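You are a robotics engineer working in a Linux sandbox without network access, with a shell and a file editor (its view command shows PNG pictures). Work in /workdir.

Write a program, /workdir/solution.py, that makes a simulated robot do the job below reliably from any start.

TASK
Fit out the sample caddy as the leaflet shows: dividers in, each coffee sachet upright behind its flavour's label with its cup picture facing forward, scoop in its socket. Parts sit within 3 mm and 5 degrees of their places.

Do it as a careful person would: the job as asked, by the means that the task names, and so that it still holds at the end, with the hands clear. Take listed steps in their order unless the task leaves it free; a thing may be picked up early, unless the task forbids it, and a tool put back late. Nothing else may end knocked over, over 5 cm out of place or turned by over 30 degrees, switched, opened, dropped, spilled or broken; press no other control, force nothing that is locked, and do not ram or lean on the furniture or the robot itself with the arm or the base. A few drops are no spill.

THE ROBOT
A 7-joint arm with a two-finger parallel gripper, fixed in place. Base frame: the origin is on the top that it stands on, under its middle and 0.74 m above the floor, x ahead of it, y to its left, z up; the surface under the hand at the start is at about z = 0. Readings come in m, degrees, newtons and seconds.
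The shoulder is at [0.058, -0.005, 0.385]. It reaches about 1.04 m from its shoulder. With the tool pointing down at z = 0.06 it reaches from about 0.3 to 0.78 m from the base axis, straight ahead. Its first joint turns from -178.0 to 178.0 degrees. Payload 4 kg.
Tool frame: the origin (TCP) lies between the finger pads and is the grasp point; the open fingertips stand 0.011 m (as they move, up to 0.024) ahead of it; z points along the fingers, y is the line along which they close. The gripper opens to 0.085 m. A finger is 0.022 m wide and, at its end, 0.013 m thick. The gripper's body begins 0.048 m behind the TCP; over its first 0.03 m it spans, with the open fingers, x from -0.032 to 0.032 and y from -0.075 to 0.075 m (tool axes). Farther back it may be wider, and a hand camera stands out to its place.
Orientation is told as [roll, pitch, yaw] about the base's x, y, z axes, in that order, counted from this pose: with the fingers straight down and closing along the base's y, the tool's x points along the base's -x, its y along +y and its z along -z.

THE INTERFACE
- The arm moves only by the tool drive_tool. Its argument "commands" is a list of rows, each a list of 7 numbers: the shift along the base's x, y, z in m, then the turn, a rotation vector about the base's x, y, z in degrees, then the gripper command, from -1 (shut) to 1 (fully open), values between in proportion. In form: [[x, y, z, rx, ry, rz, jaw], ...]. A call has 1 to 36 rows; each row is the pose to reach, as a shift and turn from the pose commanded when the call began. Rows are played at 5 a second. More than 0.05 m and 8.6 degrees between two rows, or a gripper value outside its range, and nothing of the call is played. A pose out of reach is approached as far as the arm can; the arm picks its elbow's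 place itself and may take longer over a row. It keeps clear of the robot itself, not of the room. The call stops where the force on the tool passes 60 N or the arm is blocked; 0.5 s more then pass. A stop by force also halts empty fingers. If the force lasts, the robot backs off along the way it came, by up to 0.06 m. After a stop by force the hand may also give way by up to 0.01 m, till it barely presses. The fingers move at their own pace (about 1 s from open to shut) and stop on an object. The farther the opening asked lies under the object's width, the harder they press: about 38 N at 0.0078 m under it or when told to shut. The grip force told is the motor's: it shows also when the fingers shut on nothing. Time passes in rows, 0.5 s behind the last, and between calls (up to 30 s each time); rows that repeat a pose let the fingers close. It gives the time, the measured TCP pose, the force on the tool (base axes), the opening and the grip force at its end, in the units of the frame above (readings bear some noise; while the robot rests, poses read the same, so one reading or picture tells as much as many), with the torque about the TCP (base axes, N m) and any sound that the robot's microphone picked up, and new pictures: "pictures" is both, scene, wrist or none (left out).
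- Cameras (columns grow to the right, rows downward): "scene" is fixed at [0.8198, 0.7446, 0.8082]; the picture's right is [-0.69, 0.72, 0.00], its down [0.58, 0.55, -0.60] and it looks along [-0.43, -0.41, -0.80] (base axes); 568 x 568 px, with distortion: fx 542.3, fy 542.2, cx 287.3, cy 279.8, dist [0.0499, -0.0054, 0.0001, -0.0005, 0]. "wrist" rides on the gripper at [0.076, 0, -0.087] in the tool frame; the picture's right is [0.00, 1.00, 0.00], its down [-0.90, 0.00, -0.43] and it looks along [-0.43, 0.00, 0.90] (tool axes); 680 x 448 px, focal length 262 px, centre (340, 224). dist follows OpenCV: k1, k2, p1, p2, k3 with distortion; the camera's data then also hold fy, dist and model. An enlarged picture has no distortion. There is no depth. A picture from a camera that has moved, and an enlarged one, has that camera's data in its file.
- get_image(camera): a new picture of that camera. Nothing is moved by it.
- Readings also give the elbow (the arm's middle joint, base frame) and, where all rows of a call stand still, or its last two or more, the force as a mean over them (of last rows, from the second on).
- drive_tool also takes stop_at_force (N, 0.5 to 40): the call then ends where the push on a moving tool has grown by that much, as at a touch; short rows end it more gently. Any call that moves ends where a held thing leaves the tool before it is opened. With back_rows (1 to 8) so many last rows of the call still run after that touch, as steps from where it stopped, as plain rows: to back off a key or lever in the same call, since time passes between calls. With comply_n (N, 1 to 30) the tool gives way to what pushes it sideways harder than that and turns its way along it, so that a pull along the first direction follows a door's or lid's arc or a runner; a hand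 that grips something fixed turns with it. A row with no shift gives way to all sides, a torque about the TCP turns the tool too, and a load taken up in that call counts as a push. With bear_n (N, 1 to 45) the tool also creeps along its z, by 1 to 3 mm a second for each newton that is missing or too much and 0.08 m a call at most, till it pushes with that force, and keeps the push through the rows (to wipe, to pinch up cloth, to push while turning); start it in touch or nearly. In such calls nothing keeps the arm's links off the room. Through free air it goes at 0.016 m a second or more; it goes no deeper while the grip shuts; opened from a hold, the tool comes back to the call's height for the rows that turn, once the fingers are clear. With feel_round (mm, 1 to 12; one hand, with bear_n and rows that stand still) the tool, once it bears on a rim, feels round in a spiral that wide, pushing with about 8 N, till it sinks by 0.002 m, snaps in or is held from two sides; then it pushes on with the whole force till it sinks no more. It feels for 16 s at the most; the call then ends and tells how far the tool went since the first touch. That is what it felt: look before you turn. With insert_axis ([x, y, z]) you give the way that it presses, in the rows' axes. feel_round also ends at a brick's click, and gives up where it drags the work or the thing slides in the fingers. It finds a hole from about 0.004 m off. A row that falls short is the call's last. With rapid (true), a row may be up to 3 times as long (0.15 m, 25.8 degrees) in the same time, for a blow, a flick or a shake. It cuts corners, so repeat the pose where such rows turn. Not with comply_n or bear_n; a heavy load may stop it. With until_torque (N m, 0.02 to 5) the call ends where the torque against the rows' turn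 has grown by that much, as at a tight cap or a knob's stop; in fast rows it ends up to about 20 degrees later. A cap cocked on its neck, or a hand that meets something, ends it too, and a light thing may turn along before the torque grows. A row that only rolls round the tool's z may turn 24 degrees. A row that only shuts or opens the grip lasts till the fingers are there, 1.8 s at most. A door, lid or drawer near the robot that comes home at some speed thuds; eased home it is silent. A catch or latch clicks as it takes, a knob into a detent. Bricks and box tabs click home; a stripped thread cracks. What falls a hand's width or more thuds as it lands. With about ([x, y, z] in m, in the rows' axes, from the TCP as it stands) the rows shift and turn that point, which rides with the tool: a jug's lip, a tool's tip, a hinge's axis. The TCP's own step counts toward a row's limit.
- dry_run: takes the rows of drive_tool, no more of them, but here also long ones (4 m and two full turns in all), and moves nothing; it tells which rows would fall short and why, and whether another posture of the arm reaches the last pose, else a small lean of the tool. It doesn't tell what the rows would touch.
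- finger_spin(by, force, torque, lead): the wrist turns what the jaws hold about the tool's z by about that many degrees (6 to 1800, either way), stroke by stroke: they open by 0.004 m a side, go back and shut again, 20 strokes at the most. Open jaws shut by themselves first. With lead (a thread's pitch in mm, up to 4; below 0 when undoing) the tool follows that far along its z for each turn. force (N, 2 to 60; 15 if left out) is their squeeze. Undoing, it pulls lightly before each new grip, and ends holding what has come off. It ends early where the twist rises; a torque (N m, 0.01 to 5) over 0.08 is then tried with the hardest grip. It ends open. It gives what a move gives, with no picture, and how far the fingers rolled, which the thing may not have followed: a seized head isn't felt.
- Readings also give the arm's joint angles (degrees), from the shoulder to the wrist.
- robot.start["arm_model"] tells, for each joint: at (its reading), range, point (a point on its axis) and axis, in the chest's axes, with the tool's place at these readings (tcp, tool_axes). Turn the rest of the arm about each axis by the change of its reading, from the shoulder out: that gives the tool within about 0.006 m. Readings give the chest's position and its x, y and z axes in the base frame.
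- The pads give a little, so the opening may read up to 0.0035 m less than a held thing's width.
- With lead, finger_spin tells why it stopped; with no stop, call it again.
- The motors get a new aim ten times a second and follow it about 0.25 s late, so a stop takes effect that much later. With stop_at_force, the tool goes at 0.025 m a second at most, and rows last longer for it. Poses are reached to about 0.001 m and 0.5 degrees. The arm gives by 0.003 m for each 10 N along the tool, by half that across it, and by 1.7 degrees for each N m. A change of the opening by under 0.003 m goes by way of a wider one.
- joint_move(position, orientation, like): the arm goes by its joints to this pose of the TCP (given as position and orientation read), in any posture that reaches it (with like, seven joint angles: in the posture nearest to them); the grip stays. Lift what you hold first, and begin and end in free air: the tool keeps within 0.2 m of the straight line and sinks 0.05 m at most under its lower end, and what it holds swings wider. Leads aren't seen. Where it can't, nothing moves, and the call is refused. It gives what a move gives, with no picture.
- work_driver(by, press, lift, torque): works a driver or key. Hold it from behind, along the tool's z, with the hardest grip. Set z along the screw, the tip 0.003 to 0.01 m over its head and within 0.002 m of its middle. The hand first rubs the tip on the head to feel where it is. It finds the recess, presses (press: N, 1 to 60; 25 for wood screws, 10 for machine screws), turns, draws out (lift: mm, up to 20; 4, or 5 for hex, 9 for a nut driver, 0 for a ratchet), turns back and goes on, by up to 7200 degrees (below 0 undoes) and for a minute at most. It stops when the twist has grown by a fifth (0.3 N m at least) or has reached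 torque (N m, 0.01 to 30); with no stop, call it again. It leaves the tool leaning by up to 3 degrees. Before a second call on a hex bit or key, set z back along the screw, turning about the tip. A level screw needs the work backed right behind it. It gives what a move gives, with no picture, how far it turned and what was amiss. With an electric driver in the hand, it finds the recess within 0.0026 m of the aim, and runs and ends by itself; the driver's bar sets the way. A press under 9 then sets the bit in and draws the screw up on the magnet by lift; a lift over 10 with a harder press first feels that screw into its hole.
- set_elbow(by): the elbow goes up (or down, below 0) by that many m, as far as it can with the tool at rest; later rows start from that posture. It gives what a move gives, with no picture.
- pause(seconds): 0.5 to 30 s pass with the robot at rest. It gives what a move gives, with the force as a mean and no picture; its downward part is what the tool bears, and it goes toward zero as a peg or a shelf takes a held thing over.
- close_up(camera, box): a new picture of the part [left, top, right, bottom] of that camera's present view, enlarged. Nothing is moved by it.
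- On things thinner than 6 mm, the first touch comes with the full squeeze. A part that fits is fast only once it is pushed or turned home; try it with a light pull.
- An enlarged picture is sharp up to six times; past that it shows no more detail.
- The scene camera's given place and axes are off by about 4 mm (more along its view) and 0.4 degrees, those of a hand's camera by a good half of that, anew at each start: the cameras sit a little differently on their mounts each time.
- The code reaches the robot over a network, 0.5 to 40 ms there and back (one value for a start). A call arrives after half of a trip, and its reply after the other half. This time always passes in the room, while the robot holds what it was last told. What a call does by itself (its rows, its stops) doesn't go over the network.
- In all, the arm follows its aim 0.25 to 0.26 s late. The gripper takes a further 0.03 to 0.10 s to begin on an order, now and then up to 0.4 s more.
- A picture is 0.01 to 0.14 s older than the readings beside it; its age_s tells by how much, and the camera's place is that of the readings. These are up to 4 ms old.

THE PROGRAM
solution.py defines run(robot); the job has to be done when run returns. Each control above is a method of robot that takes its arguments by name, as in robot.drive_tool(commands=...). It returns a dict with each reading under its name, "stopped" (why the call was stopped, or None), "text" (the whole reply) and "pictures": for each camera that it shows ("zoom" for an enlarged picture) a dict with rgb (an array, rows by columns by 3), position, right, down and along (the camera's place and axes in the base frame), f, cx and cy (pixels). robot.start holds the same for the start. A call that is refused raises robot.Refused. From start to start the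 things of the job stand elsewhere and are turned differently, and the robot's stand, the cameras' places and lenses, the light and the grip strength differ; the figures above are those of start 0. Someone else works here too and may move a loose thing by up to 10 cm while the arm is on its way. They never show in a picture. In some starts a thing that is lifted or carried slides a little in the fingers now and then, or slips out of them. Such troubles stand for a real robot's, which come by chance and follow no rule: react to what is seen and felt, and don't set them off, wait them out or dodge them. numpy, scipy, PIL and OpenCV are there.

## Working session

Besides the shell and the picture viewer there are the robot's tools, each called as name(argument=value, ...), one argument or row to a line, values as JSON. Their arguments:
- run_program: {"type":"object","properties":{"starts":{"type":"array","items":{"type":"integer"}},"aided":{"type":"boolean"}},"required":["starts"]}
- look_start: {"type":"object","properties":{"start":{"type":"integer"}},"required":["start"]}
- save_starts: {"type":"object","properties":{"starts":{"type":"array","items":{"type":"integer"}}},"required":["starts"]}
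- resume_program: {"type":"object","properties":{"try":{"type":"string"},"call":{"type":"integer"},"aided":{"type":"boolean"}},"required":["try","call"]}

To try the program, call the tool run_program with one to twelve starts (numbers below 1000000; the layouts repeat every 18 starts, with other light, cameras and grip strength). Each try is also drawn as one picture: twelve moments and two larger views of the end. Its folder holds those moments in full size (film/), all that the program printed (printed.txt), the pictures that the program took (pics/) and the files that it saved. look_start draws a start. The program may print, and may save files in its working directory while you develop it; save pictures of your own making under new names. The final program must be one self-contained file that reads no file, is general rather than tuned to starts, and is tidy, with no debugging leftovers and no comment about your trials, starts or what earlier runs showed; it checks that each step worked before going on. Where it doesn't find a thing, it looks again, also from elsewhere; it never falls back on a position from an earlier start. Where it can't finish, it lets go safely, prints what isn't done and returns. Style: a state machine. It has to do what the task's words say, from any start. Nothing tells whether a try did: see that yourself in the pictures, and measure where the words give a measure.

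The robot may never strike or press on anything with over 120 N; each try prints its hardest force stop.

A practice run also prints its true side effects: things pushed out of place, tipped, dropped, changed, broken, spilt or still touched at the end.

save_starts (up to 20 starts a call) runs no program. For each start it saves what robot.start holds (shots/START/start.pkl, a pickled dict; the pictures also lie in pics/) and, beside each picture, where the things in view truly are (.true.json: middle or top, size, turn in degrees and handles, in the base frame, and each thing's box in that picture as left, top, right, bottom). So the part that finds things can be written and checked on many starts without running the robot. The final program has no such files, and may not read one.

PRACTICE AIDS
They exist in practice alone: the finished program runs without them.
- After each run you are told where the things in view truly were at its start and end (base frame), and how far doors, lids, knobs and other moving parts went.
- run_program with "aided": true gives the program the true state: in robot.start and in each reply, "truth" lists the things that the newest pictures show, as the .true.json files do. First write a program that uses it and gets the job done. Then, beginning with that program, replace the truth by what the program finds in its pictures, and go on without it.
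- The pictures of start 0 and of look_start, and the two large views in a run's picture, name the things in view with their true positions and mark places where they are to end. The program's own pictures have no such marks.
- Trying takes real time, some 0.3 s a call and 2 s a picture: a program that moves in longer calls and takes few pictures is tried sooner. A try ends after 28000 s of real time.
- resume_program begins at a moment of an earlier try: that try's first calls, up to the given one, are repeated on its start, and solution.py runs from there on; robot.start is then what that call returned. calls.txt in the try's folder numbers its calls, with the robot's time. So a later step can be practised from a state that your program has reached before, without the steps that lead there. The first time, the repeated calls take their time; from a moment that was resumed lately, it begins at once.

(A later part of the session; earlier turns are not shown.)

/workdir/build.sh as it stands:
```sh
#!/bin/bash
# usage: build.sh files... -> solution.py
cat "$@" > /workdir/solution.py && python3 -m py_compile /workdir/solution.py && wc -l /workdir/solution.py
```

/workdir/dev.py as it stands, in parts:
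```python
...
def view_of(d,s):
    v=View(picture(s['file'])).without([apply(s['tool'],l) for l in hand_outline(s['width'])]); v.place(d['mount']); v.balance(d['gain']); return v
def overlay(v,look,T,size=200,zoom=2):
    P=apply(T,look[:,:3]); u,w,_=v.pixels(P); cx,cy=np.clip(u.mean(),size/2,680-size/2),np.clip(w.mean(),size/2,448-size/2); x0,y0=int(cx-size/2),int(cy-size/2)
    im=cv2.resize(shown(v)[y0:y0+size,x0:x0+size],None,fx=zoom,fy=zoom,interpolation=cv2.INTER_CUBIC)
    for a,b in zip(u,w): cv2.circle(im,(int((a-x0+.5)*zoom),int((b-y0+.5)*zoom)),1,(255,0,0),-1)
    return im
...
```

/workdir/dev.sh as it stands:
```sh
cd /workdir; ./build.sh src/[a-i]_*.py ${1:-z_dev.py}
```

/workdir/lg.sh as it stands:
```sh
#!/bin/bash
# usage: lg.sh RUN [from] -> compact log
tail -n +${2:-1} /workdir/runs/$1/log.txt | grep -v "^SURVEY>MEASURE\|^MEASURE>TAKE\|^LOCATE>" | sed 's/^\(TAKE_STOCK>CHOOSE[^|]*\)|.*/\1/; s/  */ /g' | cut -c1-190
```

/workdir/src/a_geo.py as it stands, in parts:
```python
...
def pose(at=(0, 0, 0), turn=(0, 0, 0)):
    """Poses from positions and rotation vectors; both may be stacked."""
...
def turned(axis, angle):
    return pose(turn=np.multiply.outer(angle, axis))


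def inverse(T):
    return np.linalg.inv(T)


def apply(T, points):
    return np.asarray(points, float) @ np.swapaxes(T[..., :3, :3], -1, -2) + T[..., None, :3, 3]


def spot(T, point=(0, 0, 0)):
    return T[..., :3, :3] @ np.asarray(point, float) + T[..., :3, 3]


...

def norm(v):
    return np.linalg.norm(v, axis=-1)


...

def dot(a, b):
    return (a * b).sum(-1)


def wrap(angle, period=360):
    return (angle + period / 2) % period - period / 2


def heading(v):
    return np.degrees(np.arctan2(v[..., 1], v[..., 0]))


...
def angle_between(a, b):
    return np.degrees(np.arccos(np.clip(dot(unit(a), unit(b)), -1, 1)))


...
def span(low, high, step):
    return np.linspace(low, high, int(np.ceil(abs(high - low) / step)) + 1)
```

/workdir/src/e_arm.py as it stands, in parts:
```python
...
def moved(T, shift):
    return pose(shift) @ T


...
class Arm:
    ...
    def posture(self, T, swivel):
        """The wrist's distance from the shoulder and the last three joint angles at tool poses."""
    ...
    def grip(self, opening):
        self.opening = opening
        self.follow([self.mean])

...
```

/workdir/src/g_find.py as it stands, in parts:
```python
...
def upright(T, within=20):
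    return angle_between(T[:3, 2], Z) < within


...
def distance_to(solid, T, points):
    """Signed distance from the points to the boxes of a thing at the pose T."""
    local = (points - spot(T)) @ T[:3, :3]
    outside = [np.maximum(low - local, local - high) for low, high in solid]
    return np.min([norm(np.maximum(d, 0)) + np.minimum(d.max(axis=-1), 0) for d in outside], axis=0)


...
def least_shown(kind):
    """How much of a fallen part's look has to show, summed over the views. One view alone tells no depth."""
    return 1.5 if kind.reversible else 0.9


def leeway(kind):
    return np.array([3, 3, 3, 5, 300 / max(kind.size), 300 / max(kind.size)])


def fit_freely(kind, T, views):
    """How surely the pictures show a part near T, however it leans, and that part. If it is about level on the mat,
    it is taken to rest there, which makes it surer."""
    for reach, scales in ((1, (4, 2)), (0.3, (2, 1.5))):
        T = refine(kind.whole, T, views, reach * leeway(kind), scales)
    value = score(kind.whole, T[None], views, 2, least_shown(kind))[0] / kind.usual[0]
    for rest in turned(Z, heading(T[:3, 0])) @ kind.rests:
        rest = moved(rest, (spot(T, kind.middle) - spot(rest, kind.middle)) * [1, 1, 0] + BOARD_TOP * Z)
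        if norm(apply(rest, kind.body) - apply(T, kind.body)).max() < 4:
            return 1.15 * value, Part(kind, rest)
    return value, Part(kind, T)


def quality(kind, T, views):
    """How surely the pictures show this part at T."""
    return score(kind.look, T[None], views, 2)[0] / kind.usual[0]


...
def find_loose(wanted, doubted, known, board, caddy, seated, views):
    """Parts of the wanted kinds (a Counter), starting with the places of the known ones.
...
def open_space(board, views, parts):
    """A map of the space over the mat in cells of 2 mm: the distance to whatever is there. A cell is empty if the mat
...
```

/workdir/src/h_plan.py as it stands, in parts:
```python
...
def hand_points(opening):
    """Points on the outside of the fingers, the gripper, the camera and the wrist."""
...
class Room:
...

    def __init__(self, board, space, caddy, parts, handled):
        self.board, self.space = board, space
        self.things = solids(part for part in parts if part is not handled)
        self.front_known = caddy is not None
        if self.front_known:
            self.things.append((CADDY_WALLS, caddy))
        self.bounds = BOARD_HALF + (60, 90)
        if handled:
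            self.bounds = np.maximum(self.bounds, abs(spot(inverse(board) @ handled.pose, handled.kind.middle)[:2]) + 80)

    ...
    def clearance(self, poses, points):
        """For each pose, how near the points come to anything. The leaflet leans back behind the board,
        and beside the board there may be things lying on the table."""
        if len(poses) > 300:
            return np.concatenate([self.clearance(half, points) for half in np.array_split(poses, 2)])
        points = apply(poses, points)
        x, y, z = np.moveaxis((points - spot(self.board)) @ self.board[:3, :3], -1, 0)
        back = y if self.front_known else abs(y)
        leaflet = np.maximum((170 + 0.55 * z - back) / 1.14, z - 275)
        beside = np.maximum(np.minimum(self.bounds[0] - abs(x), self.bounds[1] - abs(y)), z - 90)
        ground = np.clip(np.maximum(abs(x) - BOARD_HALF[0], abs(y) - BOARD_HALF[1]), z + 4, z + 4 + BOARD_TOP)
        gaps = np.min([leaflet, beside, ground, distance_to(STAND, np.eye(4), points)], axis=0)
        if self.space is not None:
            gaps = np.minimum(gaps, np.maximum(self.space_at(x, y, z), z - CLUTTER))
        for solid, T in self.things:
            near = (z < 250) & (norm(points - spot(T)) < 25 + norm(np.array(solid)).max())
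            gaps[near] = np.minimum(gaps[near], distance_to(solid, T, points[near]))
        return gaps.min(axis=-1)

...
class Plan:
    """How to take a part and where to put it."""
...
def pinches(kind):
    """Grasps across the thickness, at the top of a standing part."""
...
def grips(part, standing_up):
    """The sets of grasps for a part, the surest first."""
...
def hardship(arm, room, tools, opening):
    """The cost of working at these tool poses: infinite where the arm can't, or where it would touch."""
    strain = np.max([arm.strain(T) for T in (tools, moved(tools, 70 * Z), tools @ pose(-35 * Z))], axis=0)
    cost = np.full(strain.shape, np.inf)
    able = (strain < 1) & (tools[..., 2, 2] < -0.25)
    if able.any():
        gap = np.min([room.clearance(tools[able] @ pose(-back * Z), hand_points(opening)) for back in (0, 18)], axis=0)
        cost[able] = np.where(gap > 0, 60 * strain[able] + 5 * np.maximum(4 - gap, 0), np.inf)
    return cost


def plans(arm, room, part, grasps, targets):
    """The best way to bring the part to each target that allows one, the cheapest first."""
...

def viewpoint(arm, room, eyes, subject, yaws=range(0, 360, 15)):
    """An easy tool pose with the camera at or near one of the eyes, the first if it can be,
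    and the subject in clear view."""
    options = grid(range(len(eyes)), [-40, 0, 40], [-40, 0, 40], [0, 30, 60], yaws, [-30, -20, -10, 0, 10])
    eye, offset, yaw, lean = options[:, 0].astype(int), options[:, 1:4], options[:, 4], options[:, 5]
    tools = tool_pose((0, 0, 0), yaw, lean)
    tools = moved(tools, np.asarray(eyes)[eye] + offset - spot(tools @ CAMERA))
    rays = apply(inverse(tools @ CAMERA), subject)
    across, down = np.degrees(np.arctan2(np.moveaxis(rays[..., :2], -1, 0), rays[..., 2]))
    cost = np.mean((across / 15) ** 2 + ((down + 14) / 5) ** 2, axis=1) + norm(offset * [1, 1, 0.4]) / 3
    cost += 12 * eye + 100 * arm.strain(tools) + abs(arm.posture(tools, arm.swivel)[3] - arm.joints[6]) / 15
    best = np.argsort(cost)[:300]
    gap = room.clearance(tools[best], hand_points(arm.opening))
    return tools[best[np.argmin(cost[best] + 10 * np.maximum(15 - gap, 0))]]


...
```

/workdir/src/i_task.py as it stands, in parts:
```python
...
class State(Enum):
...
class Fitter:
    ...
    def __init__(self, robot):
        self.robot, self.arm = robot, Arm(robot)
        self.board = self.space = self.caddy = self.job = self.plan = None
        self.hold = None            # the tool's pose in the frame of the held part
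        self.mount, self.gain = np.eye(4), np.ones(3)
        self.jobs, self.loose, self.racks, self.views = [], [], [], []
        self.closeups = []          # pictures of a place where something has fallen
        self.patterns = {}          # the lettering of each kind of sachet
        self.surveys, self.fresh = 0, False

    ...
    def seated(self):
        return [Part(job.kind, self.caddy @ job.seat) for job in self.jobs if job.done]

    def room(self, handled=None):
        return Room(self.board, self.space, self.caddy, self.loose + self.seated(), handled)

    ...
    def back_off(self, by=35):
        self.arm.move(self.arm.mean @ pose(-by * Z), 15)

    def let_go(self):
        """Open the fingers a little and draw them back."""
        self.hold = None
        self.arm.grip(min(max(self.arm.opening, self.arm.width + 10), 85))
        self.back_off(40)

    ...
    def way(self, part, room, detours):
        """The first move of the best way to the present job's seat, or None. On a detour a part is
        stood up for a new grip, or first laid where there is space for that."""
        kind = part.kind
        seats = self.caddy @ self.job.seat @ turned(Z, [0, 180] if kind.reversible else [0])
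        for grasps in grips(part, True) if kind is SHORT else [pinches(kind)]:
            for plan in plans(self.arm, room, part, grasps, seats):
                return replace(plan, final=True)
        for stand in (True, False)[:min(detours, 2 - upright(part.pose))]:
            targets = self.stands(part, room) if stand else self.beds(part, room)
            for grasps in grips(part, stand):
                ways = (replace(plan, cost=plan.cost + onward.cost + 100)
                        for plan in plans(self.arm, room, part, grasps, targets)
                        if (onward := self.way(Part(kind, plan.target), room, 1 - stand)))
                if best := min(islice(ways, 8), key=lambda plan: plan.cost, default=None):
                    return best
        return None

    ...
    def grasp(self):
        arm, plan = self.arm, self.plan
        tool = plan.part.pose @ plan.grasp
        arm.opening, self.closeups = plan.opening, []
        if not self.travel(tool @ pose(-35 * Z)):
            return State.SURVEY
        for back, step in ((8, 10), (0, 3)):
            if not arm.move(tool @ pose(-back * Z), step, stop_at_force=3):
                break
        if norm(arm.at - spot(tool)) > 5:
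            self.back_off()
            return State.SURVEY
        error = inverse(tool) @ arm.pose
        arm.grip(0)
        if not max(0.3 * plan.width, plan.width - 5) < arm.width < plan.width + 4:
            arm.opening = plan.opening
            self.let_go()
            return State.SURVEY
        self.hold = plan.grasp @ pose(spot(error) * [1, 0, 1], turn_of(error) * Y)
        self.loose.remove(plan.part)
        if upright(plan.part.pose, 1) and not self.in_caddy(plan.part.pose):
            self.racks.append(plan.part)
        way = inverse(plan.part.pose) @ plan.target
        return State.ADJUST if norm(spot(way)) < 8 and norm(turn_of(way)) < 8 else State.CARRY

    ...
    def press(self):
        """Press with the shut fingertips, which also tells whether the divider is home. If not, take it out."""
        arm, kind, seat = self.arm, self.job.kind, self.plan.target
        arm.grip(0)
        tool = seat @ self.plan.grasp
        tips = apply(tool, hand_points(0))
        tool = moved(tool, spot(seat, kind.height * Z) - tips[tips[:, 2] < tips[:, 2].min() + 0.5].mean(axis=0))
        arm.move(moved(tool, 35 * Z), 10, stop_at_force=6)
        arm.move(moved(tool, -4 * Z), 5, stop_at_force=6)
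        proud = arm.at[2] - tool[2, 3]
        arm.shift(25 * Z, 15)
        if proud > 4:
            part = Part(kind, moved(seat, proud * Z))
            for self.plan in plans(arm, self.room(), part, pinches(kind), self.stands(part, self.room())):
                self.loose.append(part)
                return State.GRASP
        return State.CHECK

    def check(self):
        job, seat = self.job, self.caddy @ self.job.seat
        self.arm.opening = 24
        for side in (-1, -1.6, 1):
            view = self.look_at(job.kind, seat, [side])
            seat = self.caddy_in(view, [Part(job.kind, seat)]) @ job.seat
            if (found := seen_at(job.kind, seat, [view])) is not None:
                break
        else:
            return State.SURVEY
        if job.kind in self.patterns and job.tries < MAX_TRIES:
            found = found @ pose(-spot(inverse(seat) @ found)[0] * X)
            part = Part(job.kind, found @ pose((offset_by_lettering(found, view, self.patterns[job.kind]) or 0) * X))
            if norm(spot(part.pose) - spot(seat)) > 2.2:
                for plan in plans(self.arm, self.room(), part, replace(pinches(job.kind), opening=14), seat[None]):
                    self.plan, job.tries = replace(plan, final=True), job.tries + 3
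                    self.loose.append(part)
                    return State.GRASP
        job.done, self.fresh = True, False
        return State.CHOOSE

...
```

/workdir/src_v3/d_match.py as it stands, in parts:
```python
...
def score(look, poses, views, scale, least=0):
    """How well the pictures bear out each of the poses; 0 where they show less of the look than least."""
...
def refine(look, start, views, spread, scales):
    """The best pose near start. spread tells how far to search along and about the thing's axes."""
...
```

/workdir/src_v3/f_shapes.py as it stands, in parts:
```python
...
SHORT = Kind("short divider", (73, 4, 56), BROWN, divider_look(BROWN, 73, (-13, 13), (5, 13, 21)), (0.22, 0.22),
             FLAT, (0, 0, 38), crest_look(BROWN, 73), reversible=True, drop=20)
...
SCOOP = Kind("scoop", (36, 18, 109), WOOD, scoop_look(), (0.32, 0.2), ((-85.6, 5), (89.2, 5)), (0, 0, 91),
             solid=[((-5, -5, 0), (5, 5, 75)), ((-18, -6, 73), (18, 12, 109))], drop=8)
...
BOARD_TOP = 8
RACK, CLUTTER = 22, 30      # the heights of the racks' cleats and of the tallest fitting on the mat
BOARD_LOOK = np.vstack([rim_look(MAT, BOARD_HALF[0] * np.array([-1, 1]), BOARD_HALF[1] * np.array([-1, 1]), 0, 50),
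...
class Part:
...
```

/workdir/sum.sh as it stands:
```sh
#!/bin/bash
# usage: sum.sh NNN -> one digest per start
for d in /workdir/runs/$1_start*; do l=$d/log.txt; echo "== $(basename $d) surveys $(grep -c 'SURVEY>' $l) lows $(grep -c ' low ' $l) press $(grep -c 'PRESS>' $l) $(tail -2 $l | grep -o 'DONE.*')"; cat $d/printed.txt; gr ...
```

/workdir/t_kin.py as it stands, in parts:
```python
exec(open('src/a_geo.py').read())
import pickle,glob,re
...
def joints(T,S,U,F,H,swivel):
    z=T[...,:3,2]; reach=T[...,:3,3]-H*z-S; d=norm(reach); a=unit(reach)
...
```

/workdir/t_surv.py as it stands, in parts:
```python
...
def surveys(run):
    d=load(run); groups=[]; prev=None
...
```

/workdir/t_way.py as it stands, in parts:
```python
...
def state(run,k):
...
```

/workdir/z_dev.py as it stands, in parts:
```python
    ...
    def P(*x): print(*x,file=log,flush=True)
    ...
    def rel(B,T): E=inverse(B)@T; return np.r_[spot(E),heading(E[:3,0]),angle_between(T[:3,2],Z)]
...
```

```bash
cd /workdir; ./sum.sh 033; for s in 131 137; do echo; ./lg.sh 033_start$s | sed -n '/scoop socket/,$p' | cut -c1-150; grep TAKE_STOCK\> runs/033_start$s/log.txt | sed 's/|[lmcv][^|]*//g; s/|sho[^|]*//g'; done
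```

```text
== 033_start122 surveys 1 lows 14 press 2 DONE #325 t582 cpu0
FINAL 1.0/0 0.0/0 0.0/0 0.0/2 1.0/0 2.2/0 1.4/0 1.4/0 1.0/1 1.4/0 1.4/0 1.0/0 1.0/0 1.5/0 rss 449 caddy [ -6.9 -71.4   0.   -0.1   0. ]
== 033_start123 surveys 1 lows 15 press 2 DONE #315 t564 cpu0
FINAL 1.0/0 1.0/0 0.0/0 0.0/1 2.0/0 0.0/0 1.0/0 0.0/0 2.2/0 1.0/0 1.0/0 2.2/0 1.0/0 0.5/0 rss 294 caddy [ -6.6 -75.7   0.    0.1   0. ]
== 033_start124 surveys 1 lows 14 press 2 DONE #325 t592 cpu0
CHECK>GRASP #254 t465 cpu0 true-est [-1.2 -1.1  0. ] -0.1 0 ADJ [-0.5 -2.3  0.  -0.1  0. ]
FINAL 1.0/0 1.0/0 1.0/1 1.0/0 2.2/0 1.4/0 1.0/0 1.4/0 0.0/0 1.0/0 1.0/0 1.0/0 1.0/0 1.1/0 rss 299 caddy [ -5.9 -75.    0.   -0.2   0. ]
== 033_start125 surveys 1 lows 15 press 2 DONE #316 t556 cpu0
FINAL 1.0/0 0.0/0 0.0/1 0.0/1 0.0/0 0.0/0 0.0/1 2.0/0 1.0/0 0.0/0 1.0/1 1.0/0 0.0/0 1.5/1 rss 299 caddy [ -5.5 -75.3   0.    0.    0. ]
== 033_start131 surveys 6 lows 16 press 2 DONE #526 t1230 cpu0
CHOOSE>SURVEY #292 t540 cpu0 scoop socket
GRASP>SURVEY #327 t658 cpu0 w 22.0 [ 84.  48.  -8. 100.  11.  46.  -2.]
GRASP>SURVEY #361 t770 cpu0 w 22.2 [ 90.  48.   2. 101.   1.  45.   8.]
GRASP>SURVEY #395 t883 cpu0 w 21.9 [ 93.  48.   8. 101.  -5.  46.  13.]
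GRASP>SURVEY #429 t999 cpu0 w 22.0 [ 89.  48.   1. 101.   2.  45.   7.]
FINAL 1.0/0 1.0/0 1.4/1 1.0/0 2.2/0 1.0/0 2.0/0 0.0/0 2.2/0 1.0/0 1.0/0 2.0/0 2.2/1 1.1/0 rss 414 caddy [ -4.7 -73.3   0.    0.1   0. ]
== 033_start137 surveys 4 lows 15 press 2 DONE #399 t723 cpu0
CHECK>GRASP #272 t481 cpu0 true-est [-2.7 -1.8  0. ] -0.1 0 ADJ [-1.7 -2.   0.  -0.4  0. ]
CHOOSE>SURVEY #328 t580 cpu0 scoop socket
CHOOSE>SURVEY #351 t612 cpu2 scoop socket
CHOOSE>SURVEY #374 t658 cpu2 scoop socket
FINAL 1.0/0 1.0/0 1.0/1 1.0/0 2.2/0 1.4/0 0.0/0 2.2/0 1.4/0 1.0/0 1.0/0 0.0/0 0.0/0 BAD-163.1/168 rss 413 caddy [ -6.1 -75.1   0.   -0.    0. ]

CHOOSE>SURVEY #292 t540 cpu0 scoop socket
TAKE_STOCK>CHOOSE #316 t579 cpu7 
CHOOSE>AIM #316 t579 cpu45 scoop socket detour [ 54.5 48.9 5. -89.9 89.2]
AIM>GRASP #324 t621 cpu37 [276.9 -13.7 5. 6.4 89.2] moved [ 0.4 -0. 0. ] true-est [0.1 0.2 0.2] -0.3 90 lean 14 cost 282
GRASP>SURVEY #327 t658 cpu0 w 22.0 [ 84. 48. -8. 100. 11. 46. -2.]
TAKE_STOCK>CHOOSE #350 t693 cpu7 
CHOOSE>AIM #350 t693 cpu41 scoop socket detour [ 54.5 49. 5. -89.9 89.2]
AIM>GRASP #358 t733 cpu36 [276.6 -12.6 5. 6.3 89.2] moved [ 0.8 -0. -0. ] true-est [-0.1 0.2 0.2] -0.2 90 lean 14 cost 283
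GRASP>SURVEY #361 t770 cpu0 w 22.2 [ 90. 48. 2. 101. 1. 45. 8.]
TAKE_STOCK>CHOOSE #384 t807 cpu7 
CHOOSE>AIM #384 t807 cpu31 scoop socket detour [ 54.5 48.9 5. -89.9 89.2]
AIM>GRASP #392 t847 cpu35 [277.5 -13.1 5. 6.2 89.2] moved [ 0.1 -0. 0. ] true-est [0.1 0.2 0.1] -0.2 90 lean 14 cost 285
GRASP>SURVEY #395 t883 cpu0 w 21.9 [ 93. 48. 8. 101. -5. 46. 13.]
TAKE_STOCK>CHOOSE #418 t922 cpu7 
CHOOSE>AIM #418 t922 cpu29 scoop socket detour [ 54.5 49. 5. -89.9 89.2]
AIM>GRASP #426 t963 cpu34 [277.5 -13.4 5. 6.3 89.2] moved [ 0.6 -0. -0. ] true-est [0.1 0.2 0. ] -0.2 90 lean 14 cost 283
GRASP>SURVEY #429 t999 cpu0 w 22.0 [ 89. 48. 1. 101. 2. 45. 7.]
TAKE_STOCK>CHOOSE #452 t1034 cpu8 
CHOOSE>AIM #452 t1034 cpu35 scoop socket detour [ 54.5 48.9 5. -89.9 89.2]
AIM>GRASP #460 t1074 cpu36 [276.3 -12.9 5. 6.4 89.2] moved [-0. -0. 0.] true-est [-0.2 0.2 0. ] -0.4 90 lean 7 cost 326
GRASP>CARRY #464 t1113 cpu0 w 10.3 [ 89. 52. 2. 113. -1. 22. 9.]
CARRY>INSERT #466 t1120 cpu0 w 10.3 [ 60. 45. 18. 112. -33. 34. -18.]
 low [ 0.1 -0. -0.1] aim [0. 0.] end 0 calls 4 F [0. 0.4 0.2] 
INSERT>RELEASE #472 t1130 cpu0
RELEASE>CHOOSE #474 t1132 cpu0
CHOOSE>AIM #474 t1132 cpu10 scoop socket detour [ 131.4 -73.2 6. -134.8 0. ]
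AIM>GRASP #482 t1152 cpu5 [ 54.7 48.4 5. -90.4 89.2] moved [ 0.5 0. -0. ] true-est [0.1 0.2 0. ] 0.5 90 lean 29 cost 154
GRASP>CARRY #486 t1164 cpu0 w 10.1 [ 46. 65. 20. 83. -38. 66. -8.]
CARRY>INSERT #489 t1173 cpu0 w 10.1 [ 115. 83. 59. 59. -11. 93. -118.]
 low [-0. 0.6 -0.2] aim [0.1 0.1] end 0 calls 4 F [-0.1 0.2 0.3] 
INSERT>RELEASE #496 t1183 cpu0
RELEASE>CHOOSE #498 t1186 cpu0
CHOOSE>AIM #498 t1186 cpu0 scoop socket
AIM>GRASP #500 t1190 cpu1 [ 133.5 -74.3 6. -129.5 0. ] moved [-0.7 2.3 5.2] true-est [ 0.9 -1.1 0.5] -5.4 0 lean 12 cost 11
GRASP>CARRY #504 t1199 cpu0 w 17.6 [ 76. 51. 16. 89. -19. 55. -2.]
CARRY>INSERT #507 t1207 cpu0 w 17.6 [ 73. 35. -6. 105. 24. 40. 84.]
 low [-1.3 -1.3 -0.2] aim [-0. 0.] end 0 calls 11 F [-0.1 -0.3 0.2] 
INSERT>RELEASE #521 t1223 cpu0
RELEASE>CHECK #523 t1226 cpu0
CHECK>CHOOSE #525 t1228 cpu0 true-est [-0. -0. 0.5] -0.2 0
CHOOSE>LEAVE #525 t1228 cpu0 scoop socket
LEAVE>DONE #526 t1230 cpu0
FINAL 1.0/0 1.0/0 1.4/1 1.0/0 2.2/0 1.0/0 2.0/0 0.0/0 2.2/0 1.0/0 1.0/0 2.0/0 2.2/1 1.1/0 rss 414 caddy [ -4.7 -73.3 0. 0.1 0. ]
TAKE_STOCK>CHOOSE #24 t37 cpu58 |sco [278, -15, 6, 6, 89] 1.3
TAKE_STOCK>CHOOSE #316 t579 cpu7 |sco [277, -13, 5, 6, 89] 1.4
TAKE_STOCK>CHOOSE #350 t693 cpu7 |sco [276, -13, 5, 6, 89] 1.4
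TAKE_STOCK>CHOOSE #384 t807 cpu7 |sco [277, -13, 5, 6, 89] 1.4
TAKE_STOCK>CHOOSE #418 t922 cpu7 |sco [277, -13, 5, 7, 89] 1.4
TAKE_STOCK>CHOOSE #452 t1034 cpu8 |sco [276, -13, 5, 6, 89] 1.4

CHOOSE>SURVEY #328 t580 cpu0 scoop socket
TAKE_STOCK>CHOOSE #351 t612 cpu8 
CHOOSE>SURVEY #351 t612 cpu2 scoop socket
TAKE_STOCK>CHOOSE #374 t658 cpu8 
CHOOSE>SURVEY #374 t658 cpu2 scoop socket
TAKE_STOCK>CHOOSE #398 t713 cpu7 
CHOOSE>LEAVE #398 t713 cpu1 scoop socket
LEAVE>DONE #399 t723 cpu0
FINAL 1.0/0 1.0/0 1.0/1 1.0/0 2.2/0 1.4/0 0.0/0 2.2/0 1.4/0 1.0/0 1.0/0 0.0/0 0.0/0 BAD-163.1/168 rss 413 caddy [ -6.1 -75.1 0. -0. 0. ]
TAKE_STOCK>CHOOSE #25 t45 cpu63 |sco [295, -104, 6, 118, 93] 0.9
TAKE_STOCK>CHOOSE #351 t612 cpu8 |sco [294, -102, 8, 78, 94] 1.0
TAKE_STOCK>CHOOSE #374 t658 cpu8 |sco [294, -103, 8, 44, 94] 1.0
TAKE_STOCK>CHOOSE #398 t713 cpu7 |sco [295, -103, 7, 119, 93] 1.0
```

```bash
cd /workdir && cat > t_x.py <<'E'
exec(open('t_way.py').read().rsplit("if __name__",1)[0])
rows=[]
for rn,k in (('033_start137',1),('033_start131',1)):
    d,groups=surveys(rn); g=groups[k]; T=[T for n,T in g[-1]['loose']][0]; print(rn,(inverse(d['board'])@T).round(2))
    vs=sorted([view_of(d,s) for s in g],key=lambda v:norm(v.eye-spot(T,SCOOP.middle)))[:3]
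    rows.append(np.hstack([overlay(v,SCOOP.look,T,size=130,zoom=3) for v in vs]))
Image.fromarray(np.vstack(rows)).save('pics/x.png')
E
python3 t_x.py; diff <(sed -n '/^def spans/,/^def hardship/p' src_v2/h_plan.py) /dev/null | head -60; grep -n "def find_lying" -A22 src_v2/g_find.py; grep -n "lying\|rests" src_v2/*.py | head -20
```

```text
033_start137 [[   0.01    0.99   -0.13  294.63]
 [   0.07    0.13    0.99 -102.99]
 [   1.     -0.02   -0.07    8.23]
 [   0.      0.      0.      1.  ]]
033_start131 [[  0.99  -0.     0.11 275.77]
 [  0.11   0.01  -0.99 -12.51]
 [  0.     1.     0.01   5.  ]
 [  0.     0.     0.     1.  ]]
1,25d0
< def spans(part, heights, skews, opening, width, graze=0):
<     """Grasps across the width of a lying part at these heights of it, with the fingertips well down beside it."""
<     up, tip = np.sign(part.pose[2, 1]), tip_reach(width)
<     height, skew, yaw, lean = grid(heights, skews, [-90, 90], span(-60, 60, 7.5)).T
<     touch = np.outer(11 * np.clip(lean / 45, -1, 1), X) + tip * Z
<     tools = pose(np.outer(height, Z), -90 * up * X) @ tool_pose((0, 0, 0), yaw + skew, lean) @ pose(-touch)
<     lowest = (up * apply(tools, grid([-11, 11], [0], [tip]))[..., 1]).min(axis=1)
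<     depth = np.minimum(apply(part.pose, np.outer(height, Z))[:, 2] - BOARD_TOP, 9)
<     tools = moved(tools, np.outer(-up * (lowest + depth), Y))
<     free = distance_to(part.kind.solid, np.eye(4), apply(tools, hand_points(width + 2))).min(axis=1) > -graze
<     costs = abs(lean) / 4 + abs(skew) / 8 + abs(height - part.kind.height / 2) / 8
<     return Grasps(tools[free], costs[free], opening, width)
< 
< 
< def grips(part, standing_up):
<     """The sets of grasps for a part, the surest first."""
<     if upright(part.pose):
<         return [pinches(part.kind)]
<     if part.kind is not SCOOP:
<         return [spans(part, (24, 34, 44), [0], 85, part.kind.length)] if part.kind.length < 80 else []
<     by_handle = spans(part, span(6, 60, 3), [0], 22, 10)
<     return [by_handle] if standing_up else [by_handle, spans(part, BOWL[2:], span(-40, 40, 10), 50, 36, graze=7)]
< 
< 
< def hardship(arm, room, tools, opening):
src_v2/f_shapes.py:71:    lying: tuple            # tilt and lift of the part on its back and on its front
src_v2/f_shapes.py:84:    def rests(self, standing):
src_v2/f_shapes.py:87:        return [pose(lift * Z, tilt * X) for tilt, lift in self.lying[self.reversible:]]
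src_v2/g_find.py:11:    """Poses, and their scores, of a thing that rests on the mat with its anchor over one of the places.
src_v2/g_find.py:141:                                              for rest in kind.rests(standing))))
src_v2/g_find.py:203:    """Parts of the wanted kinds (a Counter). Those not surely seen standing are also sought lying."""
src_v2/h_plan.py:32:        and beside the board there may be things lying on the table."""
src_v2/h_plan.py:50:        """Poses all round for a part that rests like this, on the widest stretches of bare mat in easy reach."""
src_v2/h_plan.py:97:    """Grasps across the width of a lying part at these heights of it, with the fingertips well down beside it."""
src_v2/i_task.py:194:        """Where a lying part can be laid with space around it."""
src_v2/i_task.py:195:        return room.places_for(self.arm, part.kind, max(part.kind.rests(False), key=lambda T: T[2] @ part.pose[2]))
```

View /workdir/pics/x.png

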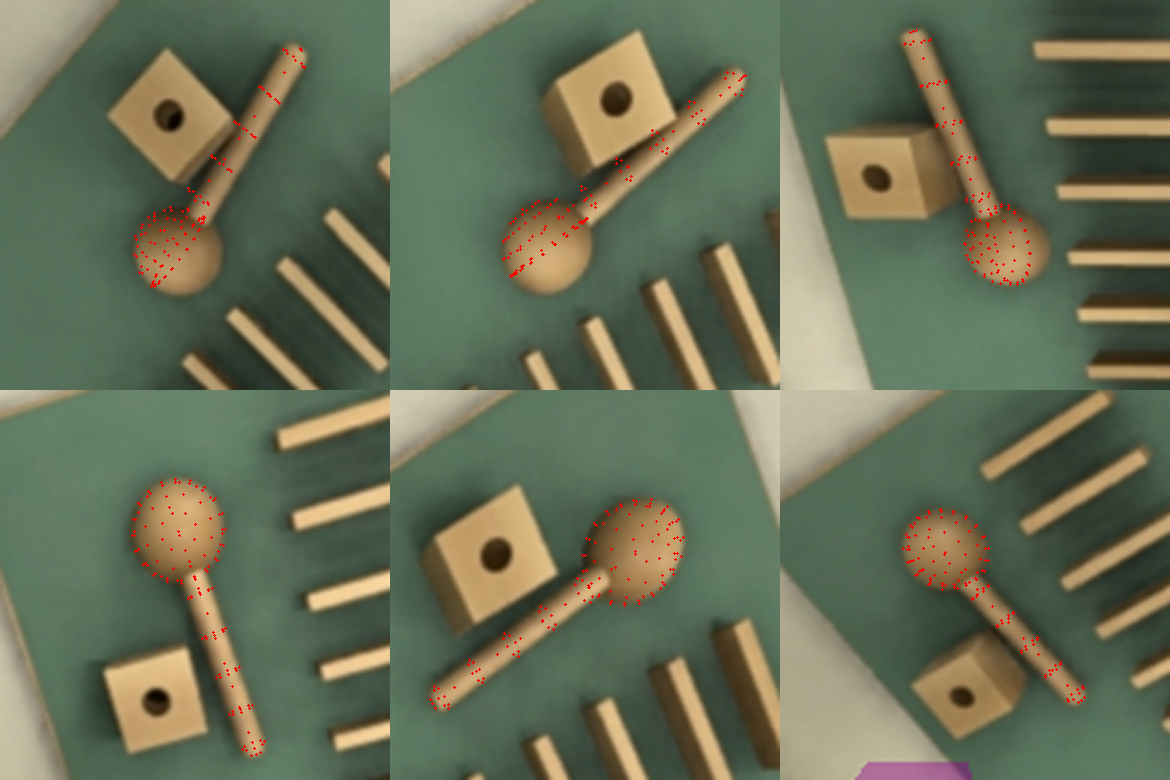

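```bash
cd /workdir && grep -n "^32[5-7]\b" runs/033_start131/calls.txt | cut -c1-300; cat > t_x.py <<'E'
exec(open('t_way.py').read().rsplit("if __name__",1)[0])
CLUTTER=50
d,f=state('033_start131',1); h=(f.space<0).sum(axis=2)*2-1
x0,y0=int((285+357.5)/2),int((-74+157.5)/2); print(h[x0:x0+24:1,y0:y0+24].T[::-1][::2])
CLUTTER=30
d,f=state('033_start131',1); p=f.loose[0]; f.job=f.jobs[-1]; t=time.time(); w=f.way(p,f.room(p),2); print(time.time()-t,w.cost)
T=inverse(f.board)@p.pose@w.grasp; print(T.round(2)); P=apply(T,hand_points(w.opening)); r=f.room(p); g=r.clearance(pose(apply(f.board,P)),np.zeros((1,3)))
for i in np.argsort(g)[:6]: print(P[i].round(1),g[i].round(1),hand_points(w.opening)[i].round())
E
python3 t_x.py
```

```text
325:325 655.6 s drive_tool
326:326 656.7 s drive_tool
327:327 658.0 s drive_tool
[[ 1 -1 -1 -1 -1 -1 -1 -1 -1 -1 -1 -1 -1 -1 -1 -1 -1 -1 -1 -1 -1 -1 -1 -1]
 [ 1 -1 -1 -1 -1 33 33 33 33 33 33 41 41 41 41 41 41 39 37 37 33 31 -1 -1]
 [ 1 -1 -1 -1 -1 39 39 39 51 51 51 51 51 51 51 49 45 43 41 37 35 31 25 -1]
 [ 1  1 -1 -1 -1 51 51 51 51 51 51 51 51 51 51 49 47 43 41 37 35 31 25  9]
 [ 1  1 -1 -1 -1 51 51 51 51 51 51 51 51 51 51 49 47 43 41 37 35 31 25  9]
 [ 1  1 -1 -1 -1 51 51 51 51 51 51 51 51 51 51 49 47 43 41 37 35 31 27 11]
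 [ 1  1 -1 -1 51 51 51 51 51 51 51 51 51 51 51 49 47 43 41 37 35 31 23 11]
 [ 1  1  1 -1 45 49 47 47 47 47 47 47 47 47 47 47 47 43 41 37 35 31 23  7]
 [ 1  1  1 -1 35 39 39 37 37 39 39 39 37 37 37 37 37 37 37 37 35 31 23  3]
 [ 1  1  1 -1 -1 -1 -1 -1 -1 -1 -1 -1 -1 -1 -1 -1 -1 -1 -1 -1 -1 -1 -1 -1]
 [ 1  1  1 -1 -1 -1 -1 -1 -1 -1 -1 -1 -1 -1 -1 -1 -1 -1 -1 -1 -1 -1 -1 -1]
 [ 1  1  1 -1 -1 -1 -1 -1 -1 -1 -1 -1 -1 -1 -1 -1 -1 -1 -1 -1 -1 -1 -1 -1]]
45.33800411224365 288.8755009453811
[[  0.11  -0.99  -0.03 276.68]
 [ -0.96  -0.11   0.24 -20.83]
 [ -0.25   0.    -0.97  26.02]
 [  0.     0.     0.     1.  ]]
[301.9 -30.4  29.5] 1.0 [ 11. -24.  -6.]
[288.1 -24.5   0.4] 3.0 [ 11. -11.  24.]
[301.7 -28.4  21.8] 3.0 [ 11. -24.   2.]
[259.3 -27.6   0.4] 4.4 [11. 18. 24.]
[295.1 -23.7   0.4] 4.4 [ 11. -18.  24.]
[266.3 -26.9   0.4] 4.4 [11. 11. 24.]
```

```bash
cd /workdir && cat > t_x.py <<'E'
exec(open('t_way.py').read().rsplit("if __name__",1)[0])
import cProfile,pstats
d,f=state('033_start131',1); p=f.loose[0]; f.job=f.jobs[-1]; print(len(hand_points(20)))
pr=cProfile.Profile(); pr.enable(); w=f.way(p,f.room(p),2); pr.disable(); pstats.Stats(pr).sort_stats('cumtime').print_stats(16)
E
python3 t_x.py | cut -c1-130 | grep -v "^$"
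```

```text
315
         1113025 function calls (1112445 primitive calls) in 49.229 seconds
   Ordered by: cumulative time
   List reduced from 199 to 16 due to restriction <16>
   ncalls  tottime  percall  cumtime  percall filename:lineno(function)
     52/1    0.002    0.000   49.229   49.229 i_task:207(way)
     76/6    0.000    0.000   47.858    7.976 {built-in method builtins.min}
    58/11    0.001    0.000   47.858    4.351 i_task:218(<genexpr>)
       65    0.015    0.000   42.900    0.660 h_plan:146(plans)
      113    0.033    0.000   42.712    0.378 h_plan:135(hardship)
  615/203    6.655    0.011   41.320    0.204 h_plan:37(clearance)
     6161   12.265    0.002   32.115    0.005 g_find:126(distance_to)
    72282   23.541    0.000   23.541    0.000 {method 'reduce' of 'numpy.ufunc' objects}
    34996    0.149    0.000   13.740    0.000 a_geo:53(norm)
    22155    0.060    0.000   12.618    0.001 {method 'max' of 'numpy.ndarray' objects}
       11    0.000    0.000    6.254    0.569 h_plan:122(grips)
       12    0.026    0.002    6.246    0.521 h_plan:103(spans)
      774    0.069    0.000    1.222    0.002 e_arm:66(posture)
      339    0.025    0.000    1.119    0.003 e_arm:77(strain)
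```

```bash
cd /workdir && python3 - <<'E'
def sub(f,a,b):
    s=open(f).read(); assert s.count(a)==1,(f,a,s.count(a)); open(f,'w').write(s.replace(a,b))
sub('src/a_geo.py','''def norm(v):
    return np.linalg.norm(v, axis=-1)
''','''def dot(a, b):
    return np.einsum("...i,...i", a, b)


def norm(v):
    return np.sqrt(dot(v, v))
''')
sub('src/a_geo.py','''def dot(a, b):
    return (a * b).sum(-1)


''','')
sub('src/g_find.py','''    local = (points - spot(T)) @ T[:3, :3]
    outside = [np.maximum(low - local, local - high) for low, high in solid]
    return np.min([norm(np.maximum(d, 0)) + np.minimum(d.max(axis=-1), 0) for d in outside], axis=0)
''','''    local = np.float32(T[:3, :3].T @ (points - spot(T)).reshape(-1, 3).T)
    outside = [np.maximum(low - local, local - high) for low, high in np.float32(solid)[..., None]]
    gaps = [np.sqrt(np.sum(np.maximum(d, 0) ** 2, axis=0)) + np.minimum(d.max(axis=0), 0) for d in outside]
    return np.min(gaps, axis=0).reshape(points.shape[:-1])
''')
sub('src/h_plan.py','''        if len(poses) > 300:''','''        if len(poses) > 100:''')
sub('src/h_plan.py','''        for solid, T in self.things:
            near = (z < 250) & (norm(points - spot(T)) < 25 + norm(np.array(solid)).max())
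''','''        for solid, T in self.things:
            near = norm(points - spot(T)) < 25 + norm(np.array(solid)).max()
''')
sub('src/h_plan.py','span(6, 60, 3), [0], 22, 10)','span(6, 60, 4.5), [0], 22, 10)')
sub('src/f_shapes.py','RACK, CLUTTER = 22, 30 ','RACK, CLUTTER = 22, 40 ')
E
python3 t_x.py | cut -c1-130 | grep -v "^$" | head -16
```

```text
315
         1326326 function calls (1325202 primitive calls) in 13.496 seconds
   Ordered by: cumulative time
   List reduced from 199 to 16 due to restriction <16>
   ncalls  tottime  percall  cumtime  percall filename:lineno(function)
     49/1    0.002    0.000   13.496   13.496 i_task:207(way)
     73/6    0.000    0.000   13.002    2.167 {built-in method builtins.min}
    56/11    0.001    0.000   13.002    1.182 i_task:218(<genexpr>)
       62    0.013    0.000   12.872    0.208 h_plan:146(plans)
      108    0.030    0.000   12.715    0.118 h_plan:135(hardship)
 1157/193    4.219    0.004   11.539    0.060 h_plan:37(clearance)
    10151    3.265    0.000    4.421    0.000 g_find:126(distance_to)
    25711    0.307    0.000    2.060    0.000 a_geo:57(norm)
    32442    0.145    0.000    1.846    0.000 a_geo:53(dot)
    32442    1.622    0.000    1.622    0.000 {built-in method numpy._core._multiarray_umath.c_einsum}
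```

```bash
cd /workdir && python3 - <<'E'
def sub(f,a,b):
    s=open(f).read(); assert s.count(a)==1,(f,a,s.count(a)); open(f,'w').write(s.replace(a,b))
s=open('src/g_find.py').read(); i=s.index('def fit_freely('); j=s.index('def quality(')
s=s[:i]+'''def set_on_mat(kind, rest, T):
    """The pose near T in which a part rests like this on the mat."""
    level = 0 if upright(rest) else 2
    rest = turned(Z, heading(T[:3, level]) - heading(rest[:3, level])) @ rest
    return moved(rest, (spot(T, kind.middle) - spot(rest, kind.middle)) * [1, 1, 0] + BOARD_TOP * Z)


def fit_freely(kind, start, views):
    """How surely the pictures show a part near start, however it leans, and that part.
    A pose in which it rests on the mat is preferred."""
    def fit(T, free):
        for reach, scales in ((1, (4, 2)), (0.3, (2, 1.5))):
            T = refine(kind.whole, T, views, reach * free * leeway(kind), scales)
        return T

    poses, ends = [fit(start, 1)], [0 * Z, kind.height * Z]
    for rest in kind.rests:
        T, up = set_on_mat(kind, rest, poses[0]), abs(rest[2, :3]).round()
        if norm(apply(T, ends) - apply(poses[0], ends)).max() < 15:
            poses.append(set_on_mat(kind, rest, fit(T, np.r_[1 - up, up])))
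    values = score(kind.whole, np.array(poses), views, 2, least_shown(kind)) / kind.usual[0]
    values[1:] *= 1.15
    return values.max(), Part(kind, poses[values.argmax()])


'''+s[j:]
open('src/g_find.py','w').write(s)
sub('src/h_plan.py','''    def __init__(self, board, space, caddy, parts, handled):
        self.board, self.space = board, space
''','''    def __init__(self, board, space, caddy, parts, handled, failures):
        self.board, self.space, self.failures = board, space, failures
''')
sub('src/h_plan.py','''    return cost


def plans(''','''    for T in room.failures:
        cost += 100 * (norm(spot(tools) - spot(T)) < 12) * (angle_between(tools[..., :3, 2], T[:3, 2]) < 16)
    return cost


def plans(''')
sub('src/i_task.py','self.loose + self.seated(), handled)','self.loose + self.seated(), handled, self.failures)')
sub('src/i_task.py','''        self.patterns = {} ''','''        self.failures = []          # tool poses at which a grasp has failed
        self.patterns = {} ''')
sub('src/i_task.py','''        if norm(arm.at - spot(tool)) > 5:
            self.back_off()
            return State.SURVEY
        error = inverse(tool) @ arm.pose
        arm.grip(0)
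        if not max(0.3 * plan.width, plan.width - 5) < arm.width < plan.width + 4:
            arm.opening = plan.opening
            self.let_go()
            return State.SURVEY
''','''        error = inverse(tool) @ arm.pose
        if norm(spot(error)) < 5:
            arm.grip(0)
        if not max(0.3 * plan.width, plan.width - 5) < arm.width < plan.width + 4:
            self.failures.append(tool)
            arm.grip(plan.opening)
            self.back_off()
            return State.SURVEY
''')
E
cat > t_x.py <<'E'
exec(open('t_way.py').read().rsplit("if __name__",1)[0])
from multiprocessing import Pool
def one(a):
    rn,k=a; d,f=state(rn,k); out=[]
    for known in ([],f.loose):
        t=time.time(); found=find_loose(Counter([SCOOP]),SCOOP,known,f.board,f.caddy,f.seated(),f.views); p=found[0]; out.append((rel(f.board,p.pose).round(1).tolist(),round(angle_between(p.pose[:3,2],Z),1),round(time.time()-t)))
    f.loose=found; f.space=open_space(f.board,f.views,found); f.job=f.jobs[-1]; t=time.time(); w=f.way(p,f.room(p),2)
    return rn,k,out,w and (rel(f.board,w.target).round(),round(w.cost),w.opening,spot(w.grasp).round(),'gap',f.room(p).clearance((p.pose@w.grasp)[None],hand_points(w.opening))),round(time.time()-t)
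if __name__=='__main__':
    with Pool(2) as P:
        for r in P.imap(one,[('033_start137',k) for k in (1,2,3)]+[('033_start131',k) for k in (1,2,3)]): print(*r,flush=True)
E
OMP_NUM_THREADS=1 python3 t_x.py
```

```text
033_start137 1 [([296.4, -102.5, 5.0, -167.7], np.float64(89.2), 40), ([296.5, -102.5, 5.0, -167.6], np.float64(89.2), 6)] (array([-47.,  12.,   5., 120.]), 262, 50, array([ 1., 19., 94.]), 'gap', array([3.47])) 9
033_start137 2 [([296.1, -102.5, 5.0, -167.9], np.float64(89.2), 38), ([296.1, -102.5, 5.0, -167.9], np.float64(89.2), 7)] (array([-47.,  12.,   5., 120.]), 260, 50, array([ 2., 19., 94.]), 'gap', array([3.47])) 10
033_start137 3 [([296.0, -102.7, 5.0, -167.9], np.float64(89.2), 41), ([296.0, -102.7, 5.0, -167.9], np.float64(89.2), 8)] (array([-54., 108.,   5.,  90.]), 263, 50, array([ 1., 19., 94.]), 'gap', array([3.47])) 14
033_start131 1 [([276.0, -12.7, 5.0, 6.4], np.float64(89.2), 70), ([275.9, -12.7, 5.0, 6.4], np.float64(89.2), 9)] (array([ 54.,  49.,   5., -90.]), 289, 22, array([ 0., 21.,  9.]), 'gap', array([1.])) 14
033_start131 2 [([276.3, -12.9, 5.0, 6.3], np.float64(89.2), 44), ([276.3, -12.9, 5.0, 6.3], np.float64(89.2), 8)] (array([ 47., 135.,   5., -60.]), 288, 22, array([ 0., 21.,  9.]), 'gap', array([1.])) 14
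033_start131 3 [([276.2, -12.9, 5.0, 6.2], np.float64(89.2), 43), ([276.2, -12.9, 5.0, 6.2], np.float64(89.2), 7)] (array([ 54.,  49.,   5., -90.]), 327, 22, array([ 0., 20.,  7.]), 'gap', array([1.])) 16
```

```bash
cd /workdir && python3 - <<'E'
def sub(f,a,b):
    s=open(f).read(); assert s.count(a)==1,(f,a,s.count(a)); open(f,'w').write(s.replace(a,b))
sub('src/h_plan.py','5 * np.maximum(4 - gap, 0), np.inf)','np.interp(gap, (0, 2, 4), (130, 10, 0)), np.inf)')
sub('src/i_task.py','''            for grasps in grips(part, stand):
                ways = (replace(plan, cost=plan.cost + onward.cost + 100)
                        for plan in plans(self.arm, room, part, grasps, targets)
                        if (onward := self.way(Part(kind, plan.target), room, 1 - stand)))
                if best := min(islice(ways, 8), key=lambda plan: plan.cost, default=None):
                    return best
''','''            ways = (replace(plan, cost=plan.cost + onward.cost + 100)
                    for plan in plans(self.arm, room, part, grips(part, stand), targets)
                    if (onward := self.way(Part(kind, plan.target), room, 1 - stand)))
            if best := min(islice(ways, 8), key=lambda plan: plan.cost, default=None):
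                return best
''')
sub('src/i_task.py','''        for grasps in grips(part, True) if kind is SHORT else [pinches(kind)]:
            for plan in plans(self.arm, room, part, grasps, seats):
                return replace(plan, final=True)
''','''        for plan in plans(self.arm, room, part, grips(part, True) if kind is SHORT else [pinches(kind)], seats):
            return replace(plan, final=True)
''')
sub('src/i_task.py','plans(arm, self.room(), part, pinches(kind), self.stands','plans(arm, self.room(), part, [pinches(kind)], self.stands')
sub('src/i_task.py','''                for plan in plans(self.arm, self.room(), part, replace(pinches(job.kind), opening=14), seat[None]):''',
'''                for plan in plans(self.arm, self.room(), part, [replace(pinches(job.kind), opening=14)], seat[None]):''')
s=open('src/h_plan.py').read(); i=s.index('def plans('); j=s.index('def viewpoint(')
s=s[:i]+'''def plans(arm, room, part, sets, targets):
    """For each set of grasps, the best way to bring the part to each target that allows one; the cheapest first."""
    found = []
    for grasps in sets:
        cost = grasps.costs + hardship(arm, room, part.pose @ grasps.tools, grasps.opening)
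        tools, cost = grasps.tools[np.isfinite(cost)], cost[np.isfinite(cost)]
        if not len(tools) or not len(targets):
            continue
        puts = targets[:, None] @ tools
        rolls = [arm.posture(T, 0)[3] for T in (part.pose @ tools, puts)]
        drop = part.kind.drop * upright(targets[0])
        cost = cost + hardship(arm, room, moved(puts, drop * Z), min(grasps.width + 10, 85))
        cost += (abs(rolls[0] - arm.joints[6]) + abs(rolls[1] - rolls[0])) / 40
        found += [Plan(part, tools[costs.argmin()], grasps.opening, grasps.width, target, costs.min())
                  for target, costs in zip(targets, cost) if costs.min() < np.inf]
    return sorted(found, key=lambda plan: plan.cost)


'''+s[j:]
open('src/h_plan.py','w').write(s)
sub('src/h_plan.py','"""The sets of grasps for a part, the surest first."""','"""The sets of grasps for a part."""')
E
sed -i 's/for known in (\[\],f.loose)/for known in (f.loose,)/' t_x.py; OMP_NUM_THREADS=1 python3 t_x.py;  OMP_NUM_THREADS=1 timeout 400 python3 t_ways.py
```

```text
033_start137 1 [([296.5, -102.5, 5.0, -167.6], np.float64(89.2), 8)] (array([-47.,  12.,   5., 120.]), 262, 50, array([ 1., 19., 94.]), 'gap', array([3.47])) 11
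033_start137 2 [([296.1, -102.5, 5.0, -167.9], np.float64(89.2), 7)] (array([-47.,  12.,   5., 120.]), 260, 50, array([ 2., 19., 94.]), 'gap', array([3.47])) 10
033_start137 3 [([296.0, -102.7, 5.0, -167.9], np.float64(89.2), 8)] (array([-54., 108.,   5.,  90.]), 263, 50, array([ 1., 19., 94.]), 'gap', array([3.47])) 12
033_start131 1 [([276.1, -12.7, 5.0, 6.3], np.float64(89.2), 8)] (array([ 47., 135.,   5., -60.]), 267, 50, array([ 0., 18., 92.]), 'gap', array([5.63])) 18
033_start131 2 [([276.3, -13.0, 5.0, 6.3], np.float64(89.2), 9)] (array([ 47., 135.,   5., -60.]), 266, 50, array([ 0., 18., 92.]), 'gap', array([5.32])) 17
033_start131 3 [([276.2, -12.9, 5.0, 6.2], np.float64(89.2), 8)] (array([ 47., 135.,   5., -60.]), 266, 50, array([ 0., 18., 92.]), 'gap', array([5.32])) 18
114 long  [4, 118, 17]      90: 357 391 404 403 --- --- t2
114 long  [-67, -90, 61]    89: 387 413 406 376 401 --- t2
115 long  [0, 102, 27]      22: --- --- --- --- --- --- t3
116 short [-176, -68, 99]   20:  34  20  20  20  17  14 t1
117 long  [0, 19, 2]        89: --- --- --- --- --- --- t3
118 vanil [222, 70, 26]     92: 325 392 --- 504 600 211 t26
118 choco [-212, -9, 26]    93: --- 267 150 --- 163 170 t8
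118 vanil [211, -193, -2]   99: 284 310 372 347 476 451 t37
118 scoop [304, -6, 25]    111: 340 340 361 335 308 362 t73
119 scoop [284, -49, 7]     90: --- --- --- --- --- --- t11
120 short [-274, 55, 3]     59: 266 236 206 251 223 --- t8
120 mediu [-145, 43, 23]    90: --- --- --- --- --- --- t1
120 vanil [190, -42, 46]    66: 268 266 311 297 396 411 t46
120 vanil [197, -29, 26]    91: 196 316 311 198 347 195 t13
120 scoop [311, -33, 75]    20:  72  63  56  73  49  25 t0
121 short [-308, -64, 16]   90: 229 221 217 255 239 266 t22
```

```bash
cd /workdir && bash dev.sh && rm -rf src_v3 && cp -r src src_v3
```

```text
1672 /workdir/solution.py
```

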